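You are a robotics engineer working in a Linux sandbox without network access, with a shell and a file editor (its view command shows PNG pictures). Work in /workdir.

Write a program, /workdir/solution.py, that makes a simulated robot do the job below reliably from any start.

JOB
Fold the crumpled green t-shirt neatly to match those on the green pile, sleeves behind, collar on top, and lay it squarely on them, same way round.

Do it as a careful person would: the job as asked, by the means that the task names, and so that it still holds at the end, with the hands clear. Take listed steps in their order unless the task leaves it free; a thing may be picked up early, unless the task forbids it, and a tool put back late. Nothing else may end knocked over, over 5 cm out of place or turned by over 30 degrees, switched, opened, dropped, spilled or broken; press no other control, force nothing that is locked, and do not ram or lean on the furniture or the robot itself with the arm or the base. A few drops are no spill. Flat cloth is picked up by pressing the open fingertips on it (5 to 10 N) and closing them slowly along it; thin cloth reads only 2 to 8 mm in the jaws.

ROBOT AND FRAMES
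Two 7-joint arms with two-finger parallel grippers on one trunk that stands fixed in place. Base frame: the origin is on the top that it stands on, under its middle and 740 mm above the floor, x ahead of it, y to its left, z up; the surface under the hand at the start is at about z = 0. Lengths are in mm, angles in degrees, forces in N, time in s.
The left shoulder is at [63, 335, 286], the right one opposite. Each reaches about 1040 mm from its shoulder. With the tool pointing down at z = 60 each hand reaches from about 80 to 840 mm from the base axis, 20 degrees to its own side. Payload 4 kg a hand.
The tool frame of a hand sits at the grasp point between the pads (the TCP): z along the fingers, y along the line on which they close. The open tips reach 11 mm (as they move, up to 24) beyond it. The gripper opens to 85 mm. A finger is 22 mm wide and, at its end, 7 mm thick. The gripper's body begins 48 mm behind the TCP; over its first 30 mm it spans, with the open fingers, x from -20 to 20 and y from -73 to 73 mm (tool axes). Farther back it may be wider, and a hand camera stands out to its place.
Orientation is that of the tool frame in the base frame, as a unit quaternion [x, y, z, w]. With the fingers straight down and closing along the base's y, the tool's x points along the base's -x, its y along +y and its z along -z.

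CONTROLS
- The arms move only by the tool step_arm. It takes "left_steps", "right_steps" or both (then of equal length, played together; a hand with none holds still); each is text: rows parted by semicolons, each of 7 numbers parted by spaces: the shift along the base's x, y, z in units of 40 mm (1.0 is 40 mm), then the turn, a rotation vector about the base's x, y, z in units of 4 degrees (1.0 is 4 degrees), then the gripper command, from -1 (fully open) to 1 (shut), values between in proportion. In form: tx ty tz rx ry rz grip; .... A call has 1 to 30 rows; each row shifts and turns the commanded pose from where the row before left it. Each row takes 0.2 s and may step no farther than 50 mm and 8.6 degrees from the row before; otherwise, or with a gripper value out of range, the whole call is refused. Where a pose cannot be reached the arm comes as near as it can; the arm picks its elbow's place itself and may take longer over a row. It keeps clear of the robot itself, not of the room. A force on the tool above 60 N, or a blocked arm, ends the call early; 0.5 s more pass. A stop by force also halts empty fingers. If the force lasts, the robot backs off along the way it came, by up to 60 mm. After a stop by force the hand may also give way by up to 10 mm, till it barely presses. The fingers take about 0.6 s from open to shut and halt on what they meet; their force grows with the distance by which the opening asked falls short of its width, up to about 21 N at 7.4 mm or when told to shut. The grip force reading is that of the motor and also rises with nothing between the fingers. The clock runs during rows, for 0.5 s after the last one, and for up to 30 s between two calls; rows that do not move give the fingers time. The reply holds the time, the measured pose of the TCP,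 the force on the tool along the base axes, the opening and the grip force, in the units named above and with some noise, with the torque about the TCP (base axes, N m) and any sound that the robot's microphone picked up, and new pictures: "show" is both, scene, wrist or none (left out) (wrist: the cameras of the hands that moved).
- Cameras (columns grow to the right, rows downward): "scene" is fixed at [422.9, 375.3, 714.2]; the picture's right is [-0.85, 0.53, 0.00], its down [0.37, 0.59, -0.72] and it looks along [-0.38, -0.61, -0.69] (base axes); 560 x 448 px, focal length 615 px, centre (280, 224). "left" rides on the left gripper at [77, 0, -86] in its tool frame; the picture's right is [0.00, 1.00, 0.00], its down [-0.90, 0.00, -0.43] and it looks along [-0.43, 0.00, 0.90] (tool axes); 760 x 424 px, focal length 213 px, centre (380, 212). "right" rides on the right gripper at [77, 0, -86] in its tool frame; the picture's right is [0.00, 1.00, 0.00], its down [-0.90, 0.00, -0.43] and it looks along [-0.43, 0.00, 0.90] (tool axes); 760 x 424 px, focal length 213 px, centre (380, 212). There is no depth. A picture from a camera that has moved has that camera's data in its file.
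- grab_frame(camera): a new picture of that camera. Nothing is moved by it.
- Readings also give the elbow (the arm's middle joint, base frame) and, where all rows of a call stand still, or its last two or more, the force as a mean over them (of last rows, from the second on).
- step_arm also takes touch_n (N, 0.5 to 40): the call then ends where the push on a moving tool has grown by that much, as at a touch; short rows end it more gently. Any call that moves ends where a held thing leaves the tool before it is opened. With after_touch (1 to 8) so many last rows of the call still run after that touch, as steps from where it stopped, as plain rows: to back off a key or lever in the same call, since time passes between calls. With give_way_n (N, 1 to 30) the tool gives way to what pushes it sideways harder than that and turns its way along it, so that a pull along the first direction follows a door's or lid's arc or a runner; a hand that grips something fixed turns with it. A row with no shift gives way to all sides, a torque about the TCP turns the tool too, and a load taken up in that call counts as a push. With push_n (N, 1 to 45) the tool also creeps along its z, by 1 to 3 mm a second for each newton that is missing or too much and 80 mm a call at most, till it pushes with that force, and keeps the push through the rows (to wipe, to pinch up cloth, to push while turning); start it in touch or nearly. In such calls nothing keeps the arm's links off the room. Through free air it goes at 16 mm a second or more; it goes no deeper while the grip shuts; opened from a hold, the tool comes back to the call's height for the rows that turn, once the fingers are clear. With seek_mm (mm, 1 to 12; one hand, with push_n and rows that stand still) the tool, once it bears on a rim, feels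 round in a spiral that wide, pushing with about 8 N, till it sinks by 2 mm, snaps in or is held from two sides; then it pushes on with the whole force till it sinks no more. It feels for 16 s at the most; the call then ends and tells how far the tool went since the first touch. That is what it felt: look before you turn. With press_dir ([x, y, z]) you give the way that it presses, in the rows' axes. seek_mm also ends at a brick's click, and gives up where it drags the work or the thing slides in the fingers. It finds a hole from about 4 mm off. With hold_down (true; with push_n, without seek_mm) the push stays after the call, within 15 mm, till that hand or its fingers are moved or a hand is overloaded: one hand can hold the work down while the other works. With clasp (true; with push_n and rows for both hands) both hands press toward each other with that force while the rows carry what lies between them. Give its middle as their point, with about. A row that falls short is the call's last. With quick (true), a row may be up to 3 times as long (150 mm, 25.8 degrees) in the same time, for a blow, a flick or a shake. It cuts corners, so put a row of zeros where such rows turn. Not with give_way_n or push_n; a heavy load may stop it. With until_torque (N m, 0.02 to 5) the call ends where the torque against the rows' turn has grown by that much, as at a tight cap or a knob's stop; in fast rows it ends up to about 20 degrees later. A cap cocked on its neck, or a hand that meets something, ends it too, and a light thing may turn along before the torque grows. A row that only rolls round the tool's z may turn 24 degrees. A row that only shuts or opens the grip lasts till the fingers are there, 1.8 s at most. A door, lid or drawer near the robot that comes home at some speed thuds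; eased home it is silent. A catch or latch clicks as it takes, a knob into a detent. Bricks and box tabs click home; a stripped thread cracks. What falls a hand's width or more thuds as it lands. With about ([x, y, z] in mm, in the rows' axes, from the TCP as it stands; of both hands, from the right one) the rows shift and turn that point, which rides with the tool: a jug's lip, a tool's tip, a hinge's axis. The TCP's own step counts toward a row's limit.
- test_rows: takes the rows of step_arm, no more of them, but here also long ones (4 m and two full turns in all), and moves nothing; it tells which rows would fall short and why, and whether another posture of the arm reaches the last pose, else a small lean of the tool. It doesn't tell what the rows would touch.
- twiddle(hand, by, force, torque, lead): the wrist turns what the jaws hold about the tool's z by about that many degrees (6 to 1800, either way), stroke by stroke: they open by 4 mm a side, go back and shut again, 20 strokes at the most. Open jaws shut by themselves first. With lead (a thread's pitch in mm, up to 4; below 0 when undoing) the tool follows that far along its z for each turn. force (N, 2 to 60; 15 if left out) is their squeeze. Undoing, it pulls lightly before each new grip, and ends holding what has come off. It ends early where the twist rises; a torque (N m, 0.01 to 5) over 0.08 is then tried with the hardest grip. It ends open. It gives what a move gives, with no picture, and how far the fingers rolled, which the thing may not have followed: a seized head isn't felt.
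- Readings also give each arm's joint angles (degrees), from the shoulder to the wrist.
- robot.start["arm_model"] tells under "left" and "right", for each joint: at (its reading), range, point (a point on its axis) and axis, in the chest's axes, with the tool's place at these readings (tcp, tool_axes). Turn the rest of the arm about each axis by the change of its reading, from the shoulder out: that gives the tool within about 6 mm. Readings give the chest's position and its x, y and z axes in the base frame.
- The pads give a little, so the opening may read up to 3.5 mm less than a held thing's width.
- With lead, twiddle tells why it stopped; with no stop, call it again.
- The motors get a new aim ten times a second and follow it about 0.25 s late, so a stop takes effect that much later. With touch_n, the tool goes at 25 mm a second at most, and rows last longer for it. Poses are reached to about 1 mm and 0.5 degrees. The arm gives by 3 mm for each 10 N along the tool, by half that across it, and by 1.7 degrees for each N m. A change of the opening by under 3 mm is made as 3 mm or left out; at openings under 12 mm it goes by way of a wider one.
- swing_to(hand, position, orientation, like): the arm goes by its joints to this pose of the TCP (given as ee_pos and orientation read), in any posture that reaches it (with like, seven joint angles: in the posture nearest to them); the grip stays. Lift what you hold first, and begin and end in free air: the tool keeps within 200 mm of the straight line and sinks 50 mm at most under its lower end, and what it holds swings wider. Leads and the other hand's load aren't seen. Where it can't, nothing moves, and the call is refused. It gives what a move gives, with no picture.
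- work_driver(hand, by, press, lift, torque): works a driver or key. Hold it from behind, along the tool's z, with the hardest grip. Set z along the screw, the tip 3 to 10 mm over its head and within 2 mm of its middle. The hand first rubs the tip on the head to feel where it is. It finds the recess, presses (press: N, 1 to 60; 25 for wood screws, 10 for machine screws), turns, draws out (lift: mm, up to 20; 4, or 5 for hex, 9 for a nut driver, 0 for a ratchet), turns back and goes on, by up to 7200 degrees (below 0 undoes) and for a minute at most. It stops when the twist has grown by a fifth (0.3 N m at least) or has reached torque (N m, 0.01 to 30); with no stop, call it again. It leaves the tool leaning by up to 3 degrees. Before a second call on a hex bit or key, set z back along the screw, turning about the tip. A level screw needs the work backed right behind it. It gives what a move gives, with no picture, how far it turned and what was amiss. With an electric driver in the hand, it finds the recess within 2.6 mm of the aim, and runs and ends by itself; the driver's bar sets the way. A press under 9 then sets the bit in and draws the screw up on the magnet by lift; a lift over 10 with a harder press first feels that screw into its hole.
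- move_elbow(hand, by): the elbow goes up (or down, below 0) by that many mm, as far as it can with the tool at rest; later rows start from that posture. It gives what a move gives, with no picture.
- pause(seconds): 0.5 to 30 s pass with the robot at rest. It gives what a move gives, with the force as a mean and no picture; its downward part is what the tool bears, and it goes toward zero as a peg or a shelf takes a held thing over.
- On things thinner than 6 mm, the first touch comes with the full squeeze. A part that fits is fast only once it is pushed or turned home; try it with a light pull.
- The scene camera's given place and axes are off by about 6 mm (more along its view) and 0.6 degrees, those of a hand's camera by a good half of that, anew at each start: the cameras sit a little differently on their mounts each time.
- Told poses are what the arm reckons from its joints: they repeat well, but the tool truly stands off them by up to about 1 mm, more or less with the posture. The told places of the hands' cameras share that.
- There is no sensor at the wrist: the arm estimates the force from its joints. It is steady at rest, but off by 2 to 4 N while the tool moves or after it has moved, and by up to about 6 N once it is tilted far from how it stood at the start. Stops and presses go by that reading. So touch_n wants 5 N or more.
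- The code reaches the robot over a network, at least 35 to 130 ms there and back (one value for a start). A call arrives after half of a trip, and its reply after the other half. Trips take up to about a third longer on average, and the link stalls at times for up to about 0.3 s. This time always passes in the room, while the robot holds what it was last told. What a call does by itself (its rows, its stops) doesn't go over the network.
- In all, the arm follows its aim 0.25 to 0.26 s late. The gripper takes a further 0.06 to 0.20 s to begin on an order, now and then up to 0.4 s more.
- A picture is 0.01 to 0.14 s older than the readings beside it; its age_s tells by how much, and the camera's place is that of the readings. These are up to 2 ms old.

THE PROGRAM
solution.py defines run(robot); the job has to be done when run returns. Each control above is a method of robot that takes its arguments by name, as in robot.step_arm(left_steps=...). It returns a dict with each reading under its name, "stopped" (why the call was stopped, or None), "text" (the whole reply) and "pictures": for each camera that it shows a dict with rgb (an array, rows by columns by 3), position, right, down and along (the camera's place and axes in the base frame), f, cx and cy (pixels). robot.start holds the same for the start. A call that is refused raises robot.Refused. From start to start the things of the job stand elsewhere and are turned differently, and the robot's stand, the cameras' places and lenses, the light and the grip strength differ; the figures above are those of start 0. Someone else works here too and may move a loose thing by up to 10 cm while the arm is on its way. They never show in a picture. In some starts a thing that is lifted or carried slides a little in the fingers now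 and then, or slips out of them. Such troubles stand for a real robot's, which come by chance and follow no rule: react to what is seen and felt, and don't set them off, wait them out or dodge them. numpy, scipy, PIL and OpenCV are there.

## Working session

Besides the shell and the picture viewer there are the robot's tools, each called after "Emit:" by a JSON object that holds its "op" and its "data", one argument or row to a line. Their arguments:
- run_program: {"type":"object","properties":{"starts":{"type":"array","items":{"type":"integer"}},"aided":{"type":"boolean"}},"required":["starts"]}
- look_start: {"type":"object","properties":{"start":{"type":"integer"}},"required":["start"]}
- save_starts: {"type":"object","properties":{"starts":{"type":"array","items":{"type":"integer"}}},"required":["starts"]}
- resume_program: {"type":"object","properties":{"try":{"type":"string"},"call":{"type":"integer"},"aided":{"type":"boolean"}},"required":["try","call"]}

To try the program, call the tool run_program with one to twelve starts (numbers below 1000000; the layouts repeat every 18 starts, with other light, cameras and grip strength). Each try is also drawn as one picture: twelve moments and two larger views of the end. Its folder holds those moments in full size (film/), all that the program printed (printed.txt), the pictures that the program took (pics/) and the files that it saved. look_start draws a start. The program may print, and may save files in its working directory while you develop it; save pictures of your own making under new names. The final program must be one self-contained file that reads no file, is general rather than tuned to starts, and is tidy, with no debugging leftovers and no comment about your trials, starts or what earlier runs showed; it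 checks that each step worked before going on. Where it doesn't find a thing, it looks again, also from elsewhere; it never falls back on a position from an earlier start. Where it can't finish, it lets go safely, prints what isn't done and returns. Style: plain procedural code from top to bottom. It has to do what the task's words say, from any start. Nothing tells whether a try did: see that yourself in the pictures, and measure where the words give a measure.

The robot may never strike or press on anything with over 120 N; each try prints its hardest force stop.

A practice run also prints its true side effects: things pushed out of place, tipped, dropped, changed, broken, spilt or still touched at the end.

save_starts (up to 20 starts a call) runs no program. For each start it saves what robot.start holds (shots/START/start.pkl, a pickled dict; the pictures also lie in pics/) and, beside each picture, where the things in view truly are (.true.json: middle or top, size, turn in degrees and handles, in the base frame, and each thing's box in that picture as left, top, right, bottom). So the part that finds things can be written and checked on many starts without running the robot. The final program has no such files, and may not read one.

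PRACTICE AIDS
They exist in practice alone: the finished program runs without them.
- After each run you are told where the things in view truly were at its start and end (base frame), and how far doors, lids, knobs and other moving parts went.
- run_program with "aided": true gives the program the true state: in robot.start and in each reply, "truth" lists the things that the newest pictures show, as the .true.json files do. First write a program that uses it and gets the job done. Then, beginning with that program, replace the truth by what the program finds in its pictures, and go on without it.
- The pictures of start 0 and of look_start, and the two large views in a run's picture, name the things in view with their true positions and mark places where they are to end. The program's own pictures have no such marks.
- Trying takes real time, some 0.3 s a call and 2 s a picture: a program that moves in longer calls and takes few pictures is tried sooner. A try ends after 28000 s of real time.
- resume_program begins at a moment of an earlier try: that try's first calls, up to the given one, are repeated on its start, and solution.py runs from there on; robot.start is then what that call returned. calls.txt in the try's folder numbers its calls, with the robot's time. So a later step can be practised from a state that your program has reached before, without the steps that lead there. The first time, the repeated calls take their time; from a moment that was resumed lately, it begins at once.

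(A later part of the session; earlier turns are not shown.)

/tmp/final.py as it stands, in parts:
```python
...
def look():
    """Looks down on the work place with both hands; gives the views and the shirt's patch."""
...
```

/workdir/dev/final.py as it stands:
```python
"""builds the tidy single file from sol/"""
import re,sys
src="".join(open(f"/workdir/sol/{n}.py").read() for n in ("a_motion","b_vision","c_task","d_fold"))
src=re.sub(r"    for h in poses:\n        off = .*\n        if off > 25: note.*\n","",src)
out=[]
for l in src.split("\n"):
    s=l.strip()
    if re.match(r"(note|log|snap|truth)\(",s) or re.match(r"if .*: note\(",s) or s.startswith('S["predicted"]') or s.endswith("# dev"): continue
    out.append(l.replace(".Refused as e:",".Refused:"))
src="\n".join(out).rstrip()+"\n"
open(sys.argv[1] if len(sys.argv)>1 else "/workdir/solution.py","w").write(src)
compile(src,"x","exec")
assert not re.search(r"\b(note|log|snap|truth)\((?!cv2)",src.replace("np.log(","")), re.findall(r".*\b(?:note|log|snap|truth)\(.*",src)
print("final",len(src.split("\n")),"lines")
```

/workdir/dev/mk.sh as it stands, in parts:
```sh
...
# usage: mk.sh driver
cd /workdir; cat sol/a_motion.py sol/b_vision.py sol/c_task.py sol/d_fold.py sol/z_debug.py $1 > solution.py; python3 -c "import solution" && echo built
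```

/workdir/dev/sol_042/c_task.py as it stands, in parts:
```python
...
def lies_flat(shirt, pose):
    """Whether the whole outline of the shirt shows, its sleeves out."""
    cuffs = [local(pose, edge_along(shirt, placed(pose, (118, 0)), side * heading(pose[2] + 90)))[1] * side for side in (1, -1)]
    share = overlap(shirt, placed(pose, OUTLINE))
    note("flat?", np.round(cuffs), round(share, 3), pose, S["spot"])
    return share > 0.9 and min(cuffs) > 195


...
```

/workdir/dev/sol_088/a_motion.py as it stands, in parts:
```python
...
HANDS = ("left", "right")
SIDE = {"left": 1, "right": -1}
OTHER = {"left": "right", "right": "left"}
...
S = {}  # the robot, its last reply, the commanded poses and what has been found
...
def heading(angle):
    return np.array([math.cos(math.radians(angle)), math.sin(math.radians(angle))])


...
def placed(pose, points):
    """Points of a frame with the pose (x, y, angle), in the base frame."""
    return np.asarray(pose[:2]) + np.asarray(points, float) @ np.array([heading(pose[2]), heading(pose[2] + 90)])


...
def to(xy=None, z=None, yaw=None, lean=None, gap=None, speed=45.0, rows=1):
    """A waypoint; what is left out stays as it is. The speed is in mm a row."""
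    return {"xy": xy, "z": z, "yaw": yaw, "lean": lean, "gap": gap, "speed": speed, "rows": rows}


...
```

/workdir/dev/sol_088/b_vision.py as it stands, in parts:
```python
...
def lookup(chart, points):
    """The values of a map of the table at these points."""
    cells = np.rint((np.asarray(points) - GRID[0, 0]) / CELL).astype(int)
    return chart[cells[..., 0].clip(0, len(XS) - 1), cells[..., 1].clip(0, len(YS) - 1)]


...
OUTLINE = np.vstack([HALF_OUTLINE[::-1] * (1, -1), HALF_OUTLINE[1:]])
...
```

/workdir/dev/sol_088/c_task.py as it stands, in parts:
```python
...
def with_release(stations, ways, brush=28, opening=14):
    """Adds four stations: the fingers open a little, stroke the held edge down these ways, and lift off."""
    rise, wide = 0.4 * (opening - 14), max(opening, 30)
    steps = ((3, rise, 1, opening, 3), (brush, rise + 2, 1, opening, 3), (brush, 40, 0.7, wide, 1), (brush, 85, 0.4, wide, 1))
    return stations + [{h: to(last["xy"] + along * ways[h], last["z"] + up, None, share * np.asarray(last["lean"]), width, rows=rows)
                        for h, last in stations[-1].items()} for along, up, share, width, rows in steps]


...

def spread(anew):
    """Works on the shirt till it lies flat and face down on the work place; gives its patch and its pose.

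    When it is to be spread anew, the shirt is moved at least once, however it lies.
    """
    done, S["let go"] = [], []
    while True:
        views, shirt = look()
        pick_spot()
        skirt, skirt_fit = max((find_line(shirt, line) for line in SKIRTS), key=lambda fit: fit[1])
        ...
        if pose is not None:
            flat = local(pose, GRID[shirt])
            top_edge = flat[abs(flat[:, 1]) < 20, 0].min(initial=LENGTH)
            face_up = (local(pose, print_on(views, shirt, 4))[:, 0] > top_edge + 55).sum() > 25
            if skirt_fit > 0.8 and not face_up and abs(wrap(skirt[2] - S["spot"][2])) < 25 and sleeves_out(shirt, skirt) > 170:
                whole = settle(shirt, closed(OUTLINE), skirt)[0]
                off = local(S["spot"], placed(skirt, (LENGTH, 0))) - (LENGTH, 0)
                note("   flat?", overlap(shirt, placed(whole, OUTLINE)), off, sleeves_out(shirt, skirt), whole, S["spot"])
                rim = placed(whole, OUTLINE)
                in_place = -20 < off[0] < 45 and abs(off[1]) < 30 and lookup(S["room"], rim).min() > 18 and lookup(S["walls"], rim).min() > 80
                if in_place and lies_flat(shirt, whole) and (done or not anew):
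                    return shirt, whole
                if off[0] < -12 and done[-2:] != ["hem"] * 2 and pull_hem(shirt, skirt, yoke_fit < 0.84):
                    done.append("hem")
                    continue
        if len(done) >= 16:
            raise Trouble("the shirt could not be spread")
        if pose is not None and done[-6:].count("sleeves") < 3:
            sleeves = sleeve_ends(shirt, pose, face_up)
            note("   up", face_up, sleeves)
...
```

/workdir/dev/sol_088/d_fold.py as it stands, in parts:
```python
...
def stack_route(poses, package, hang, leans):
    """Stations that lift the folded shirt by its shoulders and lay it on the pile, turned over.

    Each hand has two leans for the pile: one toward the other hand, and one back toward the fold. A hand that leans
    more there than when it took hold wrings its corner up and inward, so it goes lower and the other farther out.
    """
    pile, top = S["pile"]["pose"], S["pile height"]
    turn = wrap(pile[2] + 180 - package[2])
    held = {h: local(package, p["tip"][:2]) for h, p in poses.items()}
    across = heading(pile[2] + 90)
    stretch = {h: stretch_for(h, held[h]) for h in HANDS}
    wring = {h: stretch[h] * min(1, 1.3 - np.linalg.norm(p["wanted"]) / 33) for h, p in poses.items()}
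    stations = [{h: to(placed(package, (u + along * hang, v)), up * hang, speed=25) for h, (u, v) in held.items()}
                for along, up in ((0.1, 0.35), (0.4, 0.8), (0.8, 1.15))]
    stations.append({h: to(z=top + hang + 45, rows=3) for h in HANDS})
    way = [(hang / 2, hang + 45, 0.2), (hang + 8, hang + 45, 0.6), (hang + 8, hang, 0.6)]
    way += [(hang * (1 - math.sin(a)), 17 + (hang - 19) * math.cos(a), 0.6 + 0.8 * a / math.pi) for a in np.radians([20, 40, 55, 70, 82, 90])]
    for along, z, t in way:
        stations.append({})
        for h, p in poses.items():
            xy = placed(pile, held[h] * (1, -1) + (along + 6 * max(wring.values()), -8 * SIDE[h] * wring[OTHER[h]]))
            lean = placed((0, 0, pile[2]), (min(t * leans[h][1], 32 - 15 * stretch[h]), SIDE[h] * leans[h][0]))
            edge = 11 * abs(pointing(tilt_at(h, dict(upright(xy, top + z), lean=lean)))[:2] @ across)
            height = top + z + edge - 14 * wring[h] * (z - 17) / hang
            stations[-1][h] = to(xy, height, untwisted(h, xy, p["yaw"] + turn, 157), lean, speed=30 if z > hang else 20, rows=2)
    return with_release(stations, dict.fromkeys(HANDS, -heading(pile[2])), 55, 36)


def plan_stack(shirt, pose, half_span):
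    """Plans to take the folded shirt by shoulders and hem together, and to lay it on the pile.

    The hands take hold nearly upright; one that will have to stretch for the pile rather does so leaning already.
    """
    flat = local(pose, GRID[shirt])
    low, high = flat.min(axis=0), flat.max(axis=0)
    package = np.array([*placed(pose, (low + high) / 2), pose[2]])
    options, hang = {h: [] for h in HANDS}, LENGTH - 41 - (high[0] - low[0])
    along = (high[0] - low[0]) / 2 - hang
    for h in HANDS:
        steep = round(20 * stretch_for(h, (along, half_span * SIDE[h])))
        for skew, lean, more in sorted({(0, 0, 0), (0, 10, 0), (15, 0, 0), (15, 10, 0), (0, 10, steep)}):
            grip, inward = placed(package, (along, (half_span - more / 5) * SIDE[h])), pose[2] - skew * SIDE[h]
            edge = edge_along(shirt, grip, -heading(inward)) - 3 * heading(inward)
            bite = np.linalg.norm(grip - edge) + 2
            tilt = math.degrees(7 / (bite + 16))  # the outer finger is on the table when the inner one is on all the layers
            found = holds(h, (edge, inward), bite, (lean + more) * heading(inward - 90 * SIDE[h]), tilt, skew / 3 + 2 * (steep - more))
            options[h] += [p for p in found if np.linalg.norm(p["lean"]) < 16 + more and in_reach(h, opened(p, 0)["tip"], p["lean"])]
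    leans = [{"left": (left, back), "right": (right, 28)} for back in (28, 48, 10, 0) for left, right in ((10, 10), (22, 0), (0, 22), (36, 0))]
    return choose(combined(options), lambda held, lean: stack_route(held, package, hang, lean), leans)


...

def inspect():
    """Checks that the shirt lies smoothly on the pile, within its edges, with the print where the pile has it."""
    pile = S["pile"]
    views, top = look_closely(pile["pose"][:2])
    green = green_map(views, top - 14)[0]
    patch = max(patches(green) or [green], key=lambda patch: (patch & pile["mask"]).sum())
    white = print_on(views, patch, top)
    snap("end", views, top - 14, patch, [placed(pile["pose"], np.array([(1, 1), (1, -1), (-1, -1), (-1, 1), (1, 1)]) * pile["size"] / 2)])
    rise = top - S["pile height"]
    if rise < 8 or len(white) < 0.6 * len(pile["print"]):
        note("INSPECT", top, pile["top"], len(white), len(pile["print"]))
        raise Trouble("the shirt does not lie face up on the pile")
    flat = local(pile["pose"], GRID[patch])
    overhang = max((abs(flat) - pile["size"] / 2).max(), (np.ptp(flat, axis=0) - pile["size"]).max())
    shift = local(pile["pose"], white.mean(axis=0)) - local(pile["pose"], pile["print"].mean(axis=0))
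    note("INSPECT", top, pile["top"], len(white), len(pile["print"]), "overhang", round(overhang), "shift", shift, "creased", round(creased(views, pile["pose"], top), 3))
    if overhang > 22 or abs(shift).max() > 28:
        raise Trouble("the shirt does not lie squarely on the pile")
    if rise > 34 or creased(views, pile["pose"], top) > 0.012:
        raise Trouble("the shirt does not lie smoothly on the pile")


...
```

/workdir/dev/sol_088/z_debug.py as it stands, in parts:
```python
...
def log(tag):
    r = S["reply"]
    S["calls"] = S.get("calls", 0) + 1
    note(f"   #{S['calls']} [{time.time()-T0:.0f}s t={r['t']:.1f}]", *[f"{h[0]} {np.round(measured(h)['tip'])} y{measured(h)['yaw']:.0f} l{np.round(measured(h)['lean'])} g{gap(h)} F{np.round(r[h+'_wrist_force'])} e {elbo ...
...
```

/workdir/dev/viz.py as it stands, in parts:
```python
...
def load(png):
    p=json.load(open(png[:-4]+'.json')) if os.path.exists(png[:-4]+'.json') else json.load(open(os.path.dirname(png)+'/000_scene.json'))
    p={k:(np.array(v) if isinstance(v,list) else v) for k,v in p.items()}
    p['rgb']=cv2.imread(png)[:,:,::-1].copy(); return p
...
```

```bash
cd /workdir; cat > /tmp/q.py <<'E'
import pickle,sys,re,numpy as np
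exec(open('/workdir/sol/a_motion.py').read()); exec(open('/workdir/sol/b_vision.py').read())
import glob
for d in sorted(glob.glob('/workdir/runs/088_start*'))+sorted(glob.glob('/workdir/runs/078_start*')):
    try: m=pickle.load(open(d+'/maps.pkl','rb'))
    except Exception as e: print(d,e); continue
    rim=placed(m['spot'],OUTLINE)
    print(d[-12:],np.round(m['spot']),'room',np.round(lookup(m['room'],rim).min()),'at',np.round(rim[lookup(m['room'],rim).argmin()]),'walls',np.round(lookup(m['walls'],rim).min()))
    L=open(d+'/log.txt').read().split('\n')
    for i,l in enumerate(L):
        if 'flat?' in l:
            g=re.findall(r'\[(.*?)\]',l)
            w=np.array(g[1].split(),float); r=placed(w,OUTLINE); ov=float(l.split('flat?')[1].split()[0])
            if ov>0.915: print('     ',round(ov,3),g[0],np.round(w),'room',np.round(lookup(m['room'],r).min()),'walls',np.round(lookup(m['walls'],r).min()), 'ACCEPT-ish' if '   flat ' in L[i+1] else 'rej')
E
python3 /tmp/q.py; for d in runs/088_start* runs/078_start*; do echo $d $(grep -A60 "CHECK the folded" $d/log.txt | grep chosen | tail -1 | cut -c1-160) $(grep INSPECT $d/log.txt | tail -1| cut -c1-140); done
```

```text
088_start253 [196. -20.   0.] room 30.0 at [ 244. -145.] walls 107.0
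      0.945 0.6 2.9 [197. -27.   1.] room 30.0 walls 101.0 ACCEPT-ish
      0.963 2.3 2.9 [197. -27.   1.] room 30.0 walls 101.0 ACCEPT-ish
088_start256 [ 204. -212.    0.] room 33.0 at [589. -65.] walls 95.0
      0.934  4.  -7.4 [ 206. -231.    2.] room 30.0 walls 87.0 ACCEPT-ish
      0.93  5.1 -0.4 [ 207. -228.    2.] room 35.0 walls 85.0 ACCEPT-ish
088_start259 [ 180. -220.    0.] room 19.0 at [565. -73.] walls 127.0
      0.935 -2.1  2.4 [ 178. -219.   -0.] room 20.0 walls 127.0 rej
      0.962 -4.5  2.7 [ 173. -223.    1.] room 24.0 walls 131.0 rej
      0.965 -1.6 -3.3 [ 174. -223.   -0.] room 24.0 walls 131.0 rej
      0.962 -4.1 -0.5 [ 171. -227.    1.] room 27.0 walls 133.0 rej
      0.917  41.1 -44.3 [ 236. -314.    8.] room -3.0 walls 53.0 rej
      0.941 -3.4 -2.7 [ 185. -287.    9.] room 23.0 walls 103.0 ACCEPT-ish
088_start260 [ 204. -212.    0.] room 33.0 at [ 589. -359.] walls 99.0
      0.969  3.7 -5.9 [ 205. -222.    0.] room 27.0 walls 95.0 ACCEPT-ish
      0.944  7.2 -3.8 [ 211. -225.    1.] room 29.0 walls 87.0 ACCEPT-ish
      0.952  3.4 -0.  [ 208. -226.    2.] room 33.0 walls 89.0 ACCEPT-ish
088_start262 [212.  84.   0.] room 39.0 at [597. -63.] walls 95.0
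      0.934 -4.1 -3.9 [206.  88.  -1.] room 39.0 walls 99.0 ACCEPT-ish
      0.95 -2.7 -3.2 [206.  81.   0.] room 40.0 walls 99.0 ACCEPT-ish
088_start265 [252. -12.   0.] room 39.0 at [ 637. -159.] walls 101.0
      0.936  37.7 -28.8 [290. -43.   0.] room 13.0 walls 61.0 rej
      0.964  0.2 -5.9 [249. -18.   0.] room 35.0 walls 103.0 ACCEPT-ish
088_start266 [244.  36.   0.] room 32.0 at [629. 183.] walls 109.0
      0.916 -0.7  2.6 [244.  37.   1.] room 29.0 walls 107.0 ACCEPT-ish
      0.928 -0.8  2.3 [244.  39.   0.] room 29.0 walls 107.0 ACCEPT-ish
      0.936 -0.5  7.5 [244.  43.  -0.] room 28.0 walls 107.0 ACCEPT-ish
      0.93 -0.3 -0.3 [242.  17.   2.] room 39.0 walls 105.0 ACCEPT-ish
088_start268 [ 244. -156.    0.] room 33.0 at [629.  -9.] walls 109.0
      0.949  44.6 -27.7 [ 288. -197.    2.] room 31.0 walls 61.0 rej
      0.954 -1.2 -3.3 [ 240. -163.    0.] room 39.0 walls 111.0 ACCEPT-ish
088_start274 [ 204. -212.    0.] room 39.0 at [589. -65.] walls 97.0
      0.918 2.2 1.  [ 207. -202.   -1.] room 37.0 walls 91.0 ACCEPT-ish
      0.941  4.7 -1.9 [ 208. -205.   -1.] room 39.0 walls 89.0 ACCEPT-ish
088_start277 [ 204. -212.    0.] room 33.0 at [589. -65.] walls 99.0
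      0.95 24.7  1.4 [ 224. -209.   -0.] room 31.0 walls 77.0 rej
      0.952 20.9 -4.4 [ 221. -209.   -1.] room 35.0 walls 79.0 rej
      0.946 27.5 16.7 [ 232. -184.   -3.] room 25.0 walls 63.0 rej
      0.939 -64.2   0.8 [ 141. -210.  360.] room 37.0 walls 159.0 rej
      0.963 -2.1 -5.6 [ 198. -212.   -1.] room 35.0 walls 103.0 ACCEPT-ish
088_start278 [ 204. -212.    0.] room 35.0 at [589. -65.] walls 99.0
      0.943 -1.1 -1.6 [ 202. -220.    1.] room 37.0 walls 97.0 ACCEPT-ish
088_start286 [ 236. -164.    0.] room 32.0 at [ 621. -311.] walls 115.0
      0.927  2.8 -6.5 [ 239. -179.    1.] room 25.0 walls 109.0 ACCEPT-ish
078_start216 [220. -60.   0.] room 37.0 at [605.  87.] walls 91.0
      0.944 -2.3 -3.9 [218. -74.   1.] room 36.0 walls 89.0 ACCEPT-ish
078_start220 [ 204. -204.    0.] room 25.0 at [589. -57.] walls 97.0
      0.937 0.1 0.4 [ 204. -224.    2.] room 31.0 walls 91.0 ACCEPT-ish
      0.944 18.8 11.2 [ 225. -190.   -2.] room 23.0 walls 71.0 rej
      0.952  8.  -1.6 [ 209. -213.    1.] room 29.0 walls 89.0 ACCEPT-ish
      0.95  8.1 -0.6 [ 210. -210.    1.] room 27.0 walls 89.0 ACCEPT-ish
      0.952  33.9 -17.1 [ 238. -246.    4.] room 35.0 walls 53.0 rej
      0.953  36.  -16.1 [ 240. -248.    4.] room 39.0 walls 51.0 rej
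      0.95  6.1 -3.1 [ 206. -224.    3.] room 27.0 walls 87.0 ACCEPT-ish
078_start222 [252. -68.   0.] room 35.0 at [637.  79.] walls 103.0
      0.936 -4.2 -0.4 [247. -87.   2.] room 45.0 walls 103.0 ACCEPT-ish
078_start223 [ 204. -212.    0.] room 30.0 at [589. -65.] walls 109.0
      0.938 -3.9  7.  [ 204. -211.    2.] room 21.0 walls 105.0 ACCEPT-ish
      0.956  40.3 -14.1 [ 241. -228.    0.] room 25.0 walls 71.0 rej
      0.96 -1.   3.6 [ 200. -206.   -0.] room 28.0 walls 111.0 ACCEPT-ish
078_start224 [ 204. -212.    0.] room 35.0 at [589. -65.] walls 97.0
      0.93 21.7 -5.2 [ 226. -236.    3.] room 37.0 walls 67.0 rej
      0.956 4.1 0.8 [ 206. -223.    2.] room 35.0 walls 89.0 ACCEPT-ish
078_start231 [212. -60.   0.] room 33.0 at [597.  87.] walls 91.0
      0.933  0.6 -4.1 [213. -77.   1.] room 35.0 walls 87.0 ACCEPT-ish
078_start232 [ 236. -164.    0.] room 37.0 at [ 621. -311.] walls 115.0
      0.918  0.8 -0.  [ 237. -177.    2.] room 36.0 walls 109.0 ACCEPT-ish
      0.947 -1.9 -7.4 [ 232. -182.    2.] room 31.0 walls 113.0 ACCEPT-ish
078_start233 [244. -68.   0.] room 34.0 at [629.  79.] walls 109.0
      0.942  0.6 -4.8 [244. -80.   0.] room 41.0 walls 107.0 ACCEPT-ish
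078_start238 [ 204. -212.    0.] room 33.0 at [589. -65.] walls 99.0
      0.925  0.5 -1.9 [ 202. -220.    1.] room 37.0 walls 97.0 ACCEPT-ish
078_start241 [ 212. -212.    0.] room 36.0 at [597. -65.] walls 107.0
      0.958 -3.  -0.3 [ 207. -200.   -2.] room 36.0 walls 115.0 ACCEPT-ish
078_start242 [ 204. -204.    0.] room 23.0 at [589. -57.] walls 97.0
      0.94  6.5 -2.4 [ 209. -227.    3.] room 27.0 walls 83.0 ACCEPT-ish
078_start250 [ 204. -180.    0.] room 21.0 at [ 366. -327.] walls 151.0
      0.937 -2.3 -8.2 [ 200. -201.    1.] room 17.0 walls 151.0 ACCEPT-ish
runs/088_start253 chosen 79 -11 13 [(271, array([ 6.5, -9.9])), (271, array([6.1, 0.1]))] INSPECT 81 56 494 497 overhang 5 shift [ 3.4 -9.4] creased 0.0
runs/088_start256 chosen 2 -44 65 [(127, array([-2. , -1.5])), (180, array([0., 0.]))]
runs/088_start259 chosen 108 -14 26 [(275, array([ 8.1, -29.4])), (275, array([5. , 0.5]))] INSPECT 88 58 555 595 overhang 6 shift [-6.7 2. ] creased 0.0
runs/088_start260 chosen 96 -14 26 [(273, array([ 7. , -29.7])), (273, array([5.4, 0.3]))] INSPECT 91 59 509 523 overhang 5 shift [-9.3 1.5] creased 0.0
runs/088_start262 chosen 193 -13 15 [(268, array([ 4.3, -10.1])), (268, array([ 4.4, -0.1]))] INSPECT 82 57 524 520 overhang 8 shift [-3.6 0.9] creased 0.0
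runs/088_start265 chosen 256 -20 33 [(258, array([ 3.3, -10.9])), (273, array([ 4.6, 10.3]))] INSPECT 83 56 546 499 overhang 10 shift [-5.7 -7.4] creased 0.0
runs/088_start266 chosen 368 -16 26 [(264, array([ 3.9, -10.5])), (264, array([5.4, 9.5]))] INSPECT 88 55 566 575 overhang 4 shift [-7. -4.7] creased 0.0
runs/088_start268 chosen 128 -15 26 [(273, array([ 5.3, -21.8])), (273, array([3.8, 0.2]))] INSPECT 87 57 531 583 overhang 6 shift [-5.7 -4. ] creased 0.0
runs/088_start274 chosen 102 -14 26 [(263, array([ 0.3, -30.3])), (263, array([ 4.8, -0.6]))] INSPECT 93 53 533 562 overhang 7 shift [ 9.3 -6.7] creased 0.001
runs/088_start277 chosen 166 -14 26 [(269, array([ 5., -30.])), (269, array([ 5.2, -0. ]))] INSPECT 89 58 542 558 overhang 15 shift [-14. -10.5] creased 0.0
runs/088_start278 chosen 122 -14 26 [(266, array([ 3.2, -30.3])), (266, array([ 5.2, -0.4]))] INSPECT 89 59 467 557 overhang 11 shift [-20.1 -4.8] creased 0.0
runs/088_start286 chosen 224 -15 26 [(268, array([ 4.8, -25.2])), (268, array([ 4.9, -0.2]))] INSPECT 89 56 516 540 overhang 3 shift [-8. -4.7] creased 0.0
runs/078_start216 chosen 20 -11 13 [(271, array([ 6.2, -9.9])), (271, array([5.6, 0.1]))] INSPECT 77 52 435 495 overhang 10 shift [-19.2 -8.1] creased 0.0
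runs/078_start220 chosen 60 -16 26 [(271, array([ 5.4, -9.9])), (271, array([ 4.6, 10.1]))] INSPECT 85 59 552 563 overhang 1 shift [-1.1 -0.6] creased 0.0
runs/078_start222 chosen 144 -15 17 [(269, array([ 5.5, -10.1])), (269, array([ 4.7, -0.1]))] INSPECT 88 58 422 508 overhang 9 shift [ -9.4 -13.9] creased 0.0
runs/078_start223 chosen 60 -16 26 [(267, array([ 4.7, -10.2])), (267, array([5.6, 9.8]))] INSPECT 87 53 568 569 overhang 7 shift [1.9 5.2] creased 0.0
runs/078_start224 chosen 60 -16 26 [(272, array([ 6.4, -9.7])), (272, array([ 6.1, 10.3]))] INSPECT 92 58 450 536 overhang 6 shift [-5. -5.] creased 0.0
runs/078_start231 chosen 316 -17 18 [(277, array([ 6.6, -9.2])), (277, array([4.5, 0.6]))] INSPECT 87 59 455 496 overhang 14 shift [-27.4 0.7] creased 0.0
runs/078_start232 chosen 368 -18 31 [(256, array([ 3.6, -11.2])), (271, array([ 4.9, 10.1]))] INSPECT 93 57 558 552 overhang 1 shift [ 0.5 -6.4] creased 0.0
runs/078_start233 chosen 96 -11 13 [(270, array([ 6.3, -10. ])), (270, array([5., 0.]))] INSPECT 82 57 438 464 overhang 9 shift [-11.6 -9.8] creased 0.0
runs/078_start238 chosen 60 -16 26 [(269, array([ 4.9, -10.1])), (269, array([4.3, 9.9]))] INSPECT 92 58 505 534 overhang 11 shift [ 3.3 -2.1] creased 0.0
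runs/078_start241 chosen 48 -16 26 [(265, array([ 3.5, -10.3])), (265, array([5.4, 9.6]))] INSPECT 87 59 562 546 overhang 7 shift [-15.3 -4.7] creased 0.0
runs/078_start242 chosen 60 -16 26 [(272, array([ 6.1, -9.8])), (272, array([ 5. , 10.2]))] INSPECT 90 57 528 538 overhang 7 shift [4.2 4.3] creased 0.0
runs/078_start250 chosen 144 -18 31 [(254, array([ 2.3, -11.1])), (269, array([4.6, 9.9]))] INSPECT 82 58 465 494 overhang 8 shift [-11.1 -4.3] creased 0.0
```

```bash
cd /workdir; grep -n "spot\|flat?\|TROUBLE" runs/088_start259/log.txt | cut -c1-170; ls runs/088_start259 | head -80 | tr '\n' ' '
```

```text
12:spot [ 180. -220.    0.] 42
62:   flat? 0.6901281236409862 [-97.   -2.3] 220.59344896155994 [  84.5 -224.6   -0.3] [ 180. -220.    0.]
76:   flat? 0.9345148189171953 [-2.1  2.4] 219.67965265105113 [ 177.8 -219.2   -0.2] [ 180. -220.    0.]
90:   flat? 0.8778856816425283 [-81.2   7.1] 225.68723371070405 [ 121.9 -216.9    0.2] [ 180. -220.    0.]
103:   flat? 0.962461661554874 [-4.5  2.7] 218.67030501108866 [ 172.8 -222.9    0.6] [ 180. -220.    0.]
118:   flat? 0.8398305932570781 [-83.    2.7] 219.49965048749047 [  98.7 -221.9  361.2] [ 180. -220.    0.]
132:   flat? 0.9651934434932643 [-1.6 -3.3] 217.82860017585296 [ 174.3 -223.2   -0. ] [ 180. -220.    0.]
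147:   flat? 0.8787878787878788 [-84.9   0.4] 221.241614603366 [  98.6 -217.3    0.5] [ 180. -220.    0.]
160:   flat? 0.9618552949349919 [-4.1 -0.5] 217.7604827867517 [ 171.3 -226.9    0.9] [ 180. -220.    0.]
209:spot [ 188. -276.    8.] 38
261:TROUBLE the shirt could not be spread
300:   flat? 0.6386776087536696 [-111.7    0.9] 203.19373806743803 [  76.5 -271.3    5.6] [ 188. -276.    8.]
313:   flat? 0.9171987364742255 [ 41.1 -44.3] 205.26747246014386 [ 236.5 -313.6    7.6] [ 188. -276.    8.]
327:   flat? 0.754946931395855 [-75.1   1.9] 209.23244137592263 [ 114.4 -280.     7. ] [ 188. -276.    8.]
340:   flat? 0.9410582046040947 [-3.4 -2.7] 214.22090478091124 [ 185.2 -286.8    8.7] [ 188. -276.    8.]
calls.txt film film.png log.txt maps.pkl mask02.pkl mask03.pkl mask04.pkl mask05.pkl mask06.pkl mask07.pkl mask08.pkl mask09.pkl mask10.pkl mask11.pkl mask12.pkl mask13.pkl mask14.pkl mask15.pkl mask16.pkl mask17.pkl mask18.pkl mask19.pkl mask20.pkl mask21.pkl mask22.pkl mask23.pkl mask24.pkl pics printed.txt snap01.png snap02.png snap03.png snap04.png snap05.png snap06.png snap07.png snap08.png snap09.png snap10.png snap11.png snap12.png snap13.png snap14.png snap15.png snap16.png snap17.png snap18.png snap19.png snap20.png snap21.png snap22.png snap23.png snap24.png snap25.png snap26.png snap27.png snap28.png snap29.png snap30.png snap31.png snap32.png solution.py 
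```

```bash
cd /workdir; python3 - <<'E'
from PIL import Image
ims=[Image.open(f'runs/088_start259/snap{k:02d}.png') for k in (7,9,11,13)]
print(ims[0].size)
w,h=ims[0].size
o=Image.new('RGB',(w*2,h*2))
for i,m in enumerate(ims): o.paste(m,((i%2)*w,(i//2)*h))
o.thumbnail((1400,1000)); o.save('v/a.png')
E
```

```text
(500, 360)
```

View /workdir/v/a.png

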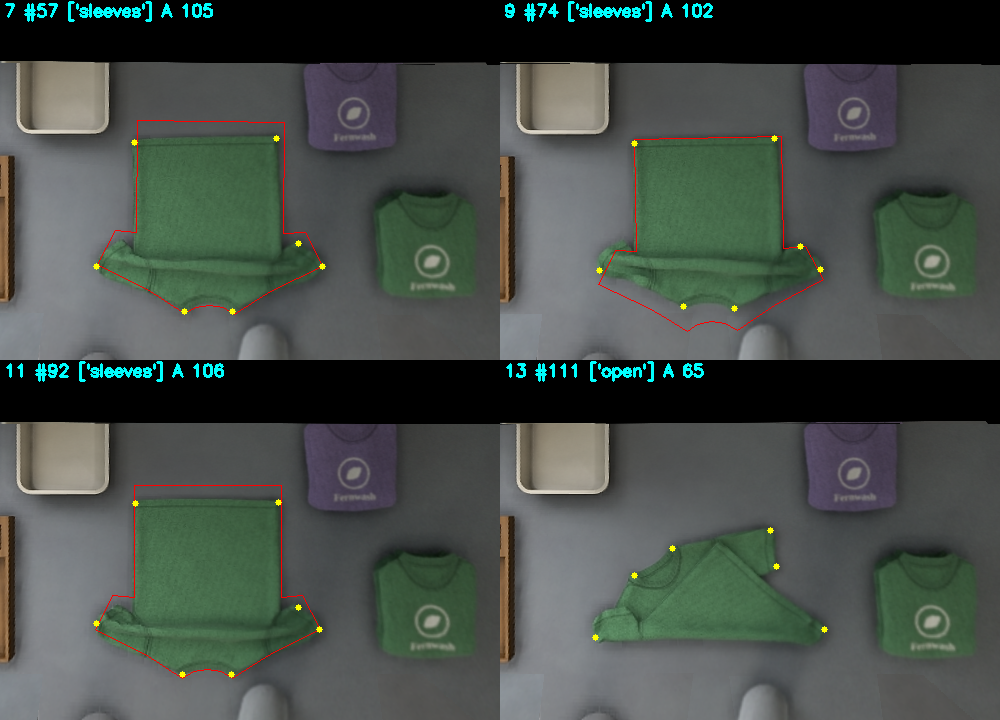

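```bash
cd /workdir; python3 - <<'E'
import sys; sys.path.insert(0,'dev'); from sub import *
sub('sol/c_task.py',[
("""                rim = placed(whole, OUTLINE)
                in_place = -20 < off[0] < 45 and abs(off[1]) < 30 and lookup(S["room"], rim).min() > 18 and lookup(S["walls"], rim).min() > 80
                if in_place and lies_flat(shirt, whole) and (done or not anew):
""","""                if -20 < off[0] < 45 and abs(off[1]) < 30 and has_room(whole) and lies_flat(shirt, whole) and (done or not anew):
"""),
("""def spread(anew):
""",'''def has_room(pose):
    """Whether the flat shirt is clear of things and walls in this pose, or nearly as clear as on the work place."""
    rim, best = placed(pose, OUTLINE), placed(S["spot"], OUTLINE)
    return all(lookup(S[chart], rim).min() > min(wanted, lookup(S[chart], best).min() - 10) for chart, wanted in (("room", 18), ("walls", 80)))


def spread(anew):
''')])
sub('sol/d_fold.py',[
("""    more there than when it took hold wrings its corner up and inward, so it goes lower and the other farther out.
""","""    more there than when it took hold wrings its corner up and inward, so it goes lower and the other farther out.
    The shirt hangs still for a moment before it is lowered.
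"""),
("""            xy = placed(pile, held[h] * (1, -1) + (along + 6 * max(wring.values()), -8 * SIDE[h] * wring[OTHER[h]]))
""","""            wider = 8 * wring[OTHER[h]] + 7 * stretch[OTHER[h]] * min(1, along / 10)
            xy = placed(pile, held[h] * (1, -1) + (along + 6 * max(wring.values()), -SIDE[h] * wider))
"""),
("""    return with_release(stations, dict.fromkeys(HANDS, -heading(pile[2])), 55, 36)
""","""    stations.insert(6, dict.fromkeys(HANDS, to(rows=8)))
    return with_release(stations, dict.fromkeys(HANDS, -heading(pile[2])), 55, 36)
"""),
("""tilt, skew / 3 + 2 * (steep - more))""","""tilt, skew / 3 + 2 * (steep - more) - lean / 4)"""),
("""def inspect():
    \"\"\"Checks that the shirt lies smoothly on the pile, within its edges, with the print where the pile has it.\"\"\"
""","""def inspect(most_rise):
    \"\"\"Checks that the shirt lies smoothly on the pile, within its edges, with the print where the pile has it.\"\"\"
"""),
("abs(shift).max() > 28","abs(shift).max() > 22"),
("if rise > 34 or","if rise > most_rise or"),
("            inspect()\n","            inspect(32 + attempt)\n"),
])
E
for d in runs/088_start*; do echo $d $(grep "felt" $d/log.txt | tail -1| cut -c1-60) $(grep INSPECT $d/log.txt | tail -1| cut -c1-40); done; cat dev/t28.py | head -50
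```

```text
runs/088_start253 felt 59.36811782465103 56 INSPECT 81 56 494 497 overhang 5 shift [
runs/088_start256 felt 60.346346892324746 56
runs/088_start259 felt 59.28998047094673 58 INSPECT 88 58 555 595 overhang 6 shift [
runs/088_start260 felt 60.368039918889615 59 INSPECT 91 59 509 523 overhang 5 shift [
runs/088_start262 felt 59.69009029162689 57 INSPECT 82 57 524 520 overhang 8 shift [
runs/088_start265 felt 59.0119347008582 56 INSPECT 83 56 546 499 overhang 10 shift
runs/088_start266 felt 59.84010645183659 55 INSPECT 88 55 566 575 overhang 4 shift [
runs/088_start268 felt 57.12484593723274 57 INSPECT 87 57 531 583 overhang 6 shift [
runs/088_start274 felt 59.66796220113472 53 INSPECT 93 53 533 562 overhang 7 shift [
runs/088_start277 felt 58.98998047094673 58 INSPECT 89 58 542 558 overhang 15 shift
runs/088_start278 felt 58.94646496312945 59 INSPECT 89 59 467 557 overhang 11 shift
runs/088_start286 felt 58.58998047094673 56 INSPECT 89 56 516 540 overhang 3 shift [
import sys,pickle,os,glob,re
os.chdir('/tmp')
exec(open('/workdir/solution.py').read())
class R: pass
robot=R(); robot.start=pickle.load(open('/workdir/shots/0/start.pkl','rb'))
def choose(choices, route, variants):
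    best=[]
    for held in choices:
        if leeway({h:opened(p,60) for h,p in held.items()})>5:
            for k,v in enumerate(variants):
                st=route(held,v); room=leeway_along(held,st)
                aw=np.mean([0.2*np.linalg.norm(p["lean"])+p["cost"] for p in held.values()])
                if room>10: best.append((8*k+aw-min(room,45),k,room,st,held))
                if room>45: break
    if not best: print("none"); return
    c,k,room,st,held=min(best,key=lambda b:b[0])
    print(len(best),k,round(room),[ (np.round(st[-5][h]["xy"]),round(st[-5][h]["z"]),round(st[6][h]["z"]),np.round(tilt_at(h,arrived(held[h],st[-5][h])))) for h in HANDS],[(round(p["yaw"]),np.round(p["lean"])) for p in held.values()])
for r in sorted(glob.glob('/workdir/runs/069*')+glob.glob('/workdir/runs/078*')):
    begin(robot); S.update(pickle.load(open(r+'/maps.pkl','rb'))); S["pile height"]=60.
    pose=np.array([float(x) for x in re.findall(r'CHECK the folded shirt \[(.*?)\]',open(r+'/log.txt').read())[-1].split()])
    shirt=drawn(placed(pose,outline_with((1,-1),85,204)))
    print(r[-3:],np.round(S["pile"]["pose"]),end=' '); plan_stack(shirt,pose,68)
```

```bash
cd /workdir; python3 dev/final.py; sed -i "s#glob.glob('/workdir/runs/069\*')+glob.glob('/workdir/runs/078\*')#glob.glob('/workdir/runs/088*')+glob.glob('/workdir/runs/078*')#; s#pose=np.array(\[float(x) for x in re.findall(r'CHECK the folded shirt#if 'CHECK the folded' not in open(r+'/log.txt').read(): continue\n    &#" dev/t28.py; timeout 500 python3 dev/t28.py; python3 -m pyflakes solution.py 2>&1 | head
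```

```text
final 1538 lines
216 [ 282. -483.  179.] 
python3.13: No module named pyflakesTraceback (most recent call last):
  File "/workdir/dev/t28.py", line 23, in <module>
    print(r[-3:],np.round(S["pile"]["pose"]),end=' '); plan_stack(shirt,pose,68)
                                                       ~~~~~~~~~~^^^^^^^^^^^^^^^
  File "<string>", line 1422, in plan_stack
  File "/workdir/dev/t28.py", line 17, in choose
    print(len(best),k,round(room),[ (np.round(st[-5][h]["xy"]),round(st[-5][h]["z"]),round(st[6][h]["z"]),np.round(tilt_at(h,arrived(held[h],st[-5][h])))) for h in HANDS],[(round(p["yaw"]),np.round(p["lean"])) for p in held.values()])
                                                                                     ~~~~~^^^^^^^^^^^^^^^
TypeError: type NoneType doesn't define __round__ method
```

```bash
cd /workdir; sed -i 's/st\[6\]/st[7]/' dev/t28.py; timeout 560 python3 dev/t28.py; python3 - <<'E'
import ast,re
src=open('/workdir/solution.py').read()
t=ast.parse(src)
names=[n.name for n in t.body if isinstance(n,(ast.FunctionDef,ast.ClassDef))]+[x.id for n in t.body if isinstance(n,ast.Assign) for tt in n.targets for x in ast.walk(tt) if isinstance(x,ast.Name)]
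for n in names:
    if len(re.findall(r'\b'+n+r'\b',src))<2: print('unused',n)
import builtins
glob=set(names)|{'itertools','math','cv2','np','ndi','least_squares','minimize','cdist','Rot'}|set(dir(builtins))
for f in t.body:
    if isinstance(f,ast.FunctionDef):
        st={x.id for x in ast.walk(f) if isinstance(x,ast.Name) and isinstance(x.ctx,ast.Store)}|{a.arg for x in ast.walk(f) if isinstance(x,ast.arguments) for a in x.args+([x.kwarg] if x.kwarg else [])}|{x.name for x in ast.walk(f) if isinstance(x,(ast.FunctionDef,ast.ExceptHandler)) and x.name}
        ld={x.id for x in ast.walk(f) if isinstance(x,ast.Name) and isinstance(x.ctx,ast.Load)}
        if ld-st-glob: print(f.name,'undefined',ld-st-glob)
        u=st-ld-{f.name,'_'}
        if u: print(f.name,'unused local',u)
E
```

```text
216 [ 282. -483.  179.] 20 0 11 [(array([ 318., -416.]), 82, 202, array([-22., -28.])), (array([ 317., -552.]), 79, 200, array([-28.,  10.]))] [(271, array([  5., -10.])), (271, array([5., 0.]))]
220 [ 282. -633.  180.] 96 1 26 [(array([ 318., -569.]), 86, 203, array([ -9., -52.])), (array([ 317., -704.]), 77, 200, array([-28.,   0.]))] [(271, array([  6., -30.])), (271, array([ 5., 10.]))]
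222 [ 331. -484. -180.] 144 0 17 [(array([ 367., -416.]), 83, 203, array([-19., -32.])), (array([ 368., -552.]), 79, 201, array([-28.,  10.]))] [(269, array([  5., -10.])), (269, array([ 5., -0.]))]
223 [ 282. -631.  180.] 90 1 26 [(array([ 316., -567.]), 85, 201, array([ -9., -51.])), (array([ 315., -702.]), 77, 198, array([-28.,   0.]))] [(268, array([  4., -30.])), (268, array([ 6., 10.]))]
224 [ 282. -631. -180.] 90 1 26 [(array([ 316., -567.]), 85, 202, array([ -9., -50.])), (array([ 317., -702.]), 77, 199, array([-28.,  -0.]))] [(272, array([  6., -30.])), (272, array([ 5., 10.]))]
231 [ 282. -484.  179.] 218 1 29 [(array([ 320., -417.]), 82, 203, array([-25., -30.])), (array([ 317., -553.]), 77, 199, array([-28.,   0.]))] [(262, array([  5., -11.])), (277, array([ 4., 11.]))]
232 [ 331. -581. -180.] 336 1 26 [(array([ 364., -516.]), 85, 200, array([-12., -46.])), (array([ 364., -653.]), 77, 199, array([-28.,  -0.]))] [(271, array([  6., -23.])), (271, array([ 5., 10.]))]
233 [ 331. -481. -180.] 96 0 13 [(array([ 365., -413.]), 83, 202, array([-19., -31.])), (array([ 366., -549.]), 79, 200, array([-28.,  10.]))] [(270, array([  5., -10.])), (270, array([5., 0.]))]
238 [ 282. -632. -180.] 90 1 26 [(array([ 316., -568.]), 85, 201, array([ -9., -51.])), (array([ 316., -703.]), 77, 199, array([-28.,  -0.]))] [(269, array([  5., -30.])), (269, array([ 6., 10.]))]
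241 [ 282. -631. -180.] 60 1 26 [(array([ 317., -567.]), 85, 202, array([ -9., -51.])), (array([ 317., -702.]), 77, 199, array([-28.,  -0.]))] [(265, array([  3., -30.])), (265, array([ 5., -0.]))]
242 [ 282. -633. -180.] 90 1 26 [(array([ 314., -569.]), 86, 201, array([ -9., -51.])), (array([ 316., -704.]), 77, 198, array([-28.,  -0.]))] [(272, array([  6., -30.])), (272, array([ 5., 10.]))]
250 [ 333. -583. -180.] 128 1 26 [(array([ 365., -518.]), 85, 199, array([-12., -47.])), (array([ 365., -655.]), 77, 198, array([-28.,  -0.]))] [(269, array([  5., -23.])), (269, array([ 6., 10.]))]
253 [ 281. -432. -180.] 71 0 13 [(array([ 315., -364.]), 81, 199, array([-24., -20.])), (array([ 316., -500.]), 79, 199, array([-28.,  10.]))] [(271, array([  5., -10.])), (271, array([5., 0.]))]
256 [ 281. -631. -180.] none
259 [ 284. -633.  180.] 96 1 26 [(array([ 316., -569.]), 85, 200, array([ -9., -51.])), (array([ 315., -704.]), 77, 197, array([-28.,   0.]))] [(275, array([  8., -29.])), (275, array([ 4., 10.]))]
260 [ 281. -633. -180.] 90 1 26 [(array([ 313., -569.]), 86, 201, array([ -9., -51.])), (array([ 314., -704.]), 77, 198, array([-28.,  -0.]))] [(273, array([  7., -30.])), (273, array([ 5., 10.]))]
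262 [ 284. -334.  180.] 199 0 15 [(array([ 320., -267.]), 79, 200, array([-28., -10.])), (array([ 319., -403.]), 79, 200, array([-28.,  10.]))] [(268, array([  5., -10.])), (268, array([ 6., 10.]))]
265 [ 331. -434.  180.] 256 1 33 [(array([ 368., -366.]), 82, 203, array([-26., -27.])), (array([ 367., -502.]), 77, 199, array([-28.,   0.]))] [(258, array([  4., -11.])), (273, array([ 5., 10.]))]
266 [ 334. -383. -180.] 256 1 26 [(array([ 369., -315.]), 81, 202, array([-28., -22.])), (array([ 369., -451.]), 77, 198, array([-28.,  -0.]))] [(264, array([  4., -11.])), (264, array([6., 9.]))]
268 [ 334. -583. -180.] 128 1 26 [(array([ 367., -518.]), 85, 200, array([-12., -47.])), (array([ 367., -654.]), 77, 198, array([-28.,  -0.]))] [(272, array([  6., -25.])), (272, array([ 5., 10.]))]
274 [ 280. -631. -180.] 60 1 26 [(array([ 313., -567.]), 85, 201, array([ -9., -50.])), (array([ 313., -702.]), 77, 198, array([-28.,  -0.]))] [(263, array([  1., -30.])), (263, array([ 5., -1.]))]
277 [ 282. -633.  180.] 90 1 26 [(array([ 317., -569.]), 85, 202, array([ -9., -51.])), (array([ 315., -704.]), 77, 199, array([-28.,   0.]))] [(270, array([  5., -30.])), (270, array([ 6., 10.]))]
278 [ 284. -632. -180.] 90 1 26 [(array([ 316., -568.]), 85, 201, array([ -9., -51.])), (array([ 316., -703.]), 77, 198, array([-28.,  -0.]))] [(266, array([  3., -30.])), (266, array([ 6., 10.]))]
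286 [ 330. -583. -180.] 128 1 26 [(array([ 362., -518.]), 85, 199, array([-12., -47.])), (array([ 362., -655.]), 77, 198, array([-28.,  -0.]))] [(268, array([  4., -23.])), (268, array([ 6., 10.]))]
choose unused local {'cost'}
drag_out unused local {'held'}
check unused local {'views'}
```

```bash
cd /workdir; python3 - <<'E'
s=open('dev/final.py').read()
s=s.replace('src="\\n".join(out).rstrip()+"\\n"\n','''src="\\n".join(out).rstrip()+"\\n"
for a,b in (("    views, shirt = look()\\n    shift =","    shirt = look()[1]\\n    shift ="),("for cost, poses, stations in sorted(plans","for _, poses, stations in sorted(plans")):
    assert a in src; src=src.replace(a,b)
''')
open('dev/final.py','w').write(s)
E
python3 dev/final.py; cp solution.py dev/final_092.py; rm -rf dev/sol_092; cp -r sol dev/sol_092; grep -n "open(\|pickle\|import \|print(" solution.py; awk 'length>150' solution.py | wc -l; grep -n -B2 -A6 "except" solution.py | head -120
```

```text
final 1538 lines
7:import itertools
8:import math
10:import cv2
11:import numpy as np
12:from scipy import ndimage as ndi
13:from scipy.optimize import least_squares, minimize
14:from scipy.spatial.distance import cdist
15:from scipy.spatial.transform import Rotation as Rot
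1529:            print("The shirt is folded and lies on the pile.")
1532:            print("Starting over:", trouble)
1537:    print("Not done: the shirt is not folded on the pile.")
1
326-        try:
327-            S["reply"] = S["robot"].swing_to(hand=h, position=reply[h + "_ee_pos"], orientation=reply[h + "_orientation"], like=plain)
328:        except S["robot"].Refused:
329-            return
330-        S["pose"][h] = dict(measured(h), gap=pose["gap"])
331-
332-
333-def passable(stations):
334-    """Whether the arms can follow these stations from where they are, by their model and by the robot's own test."""
--
343-    try:
344-        text = S["robot"].test_rows(**as_steps(rows))["text"]
345:    except S["robot"].Refused:
346-        return True
347-    return "fall short" not in text
348-
349-
350-def swing(start, goal):
351-    """Stations between two poses of both hands, which wheel round each other instead of passing close."""
--
1503-    try:
1504-        look()
1505:    except Trouble:
1506-        take_off_pile()
1507-
1508-
1509-def begin(robot):
1510-    S.update(robot=robot, reply=robot.start, chest=np.array(robot.start["chest position"]), missed=[])
1511-    S["model"] = {h: {key: np.array(value, float) for key, value in robot.start["arm_model"][h].items()} for h in HANDS}
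--
1529-            print("The shirt is folded and lies on the pile.")
1530-            return
1531:        except (Trouble, robot.Refused) as trouble:
1532-            print("Starting over:", trouble)
1533-    try:
1534-        put_down()
1535:    except (Trouble, robot.Refused):
1536-        play([dict.fromkeys(HANDS, to(gap=85, rows=4))])
1537-    print("Not done: the shirt is not folded on the pile.")
```

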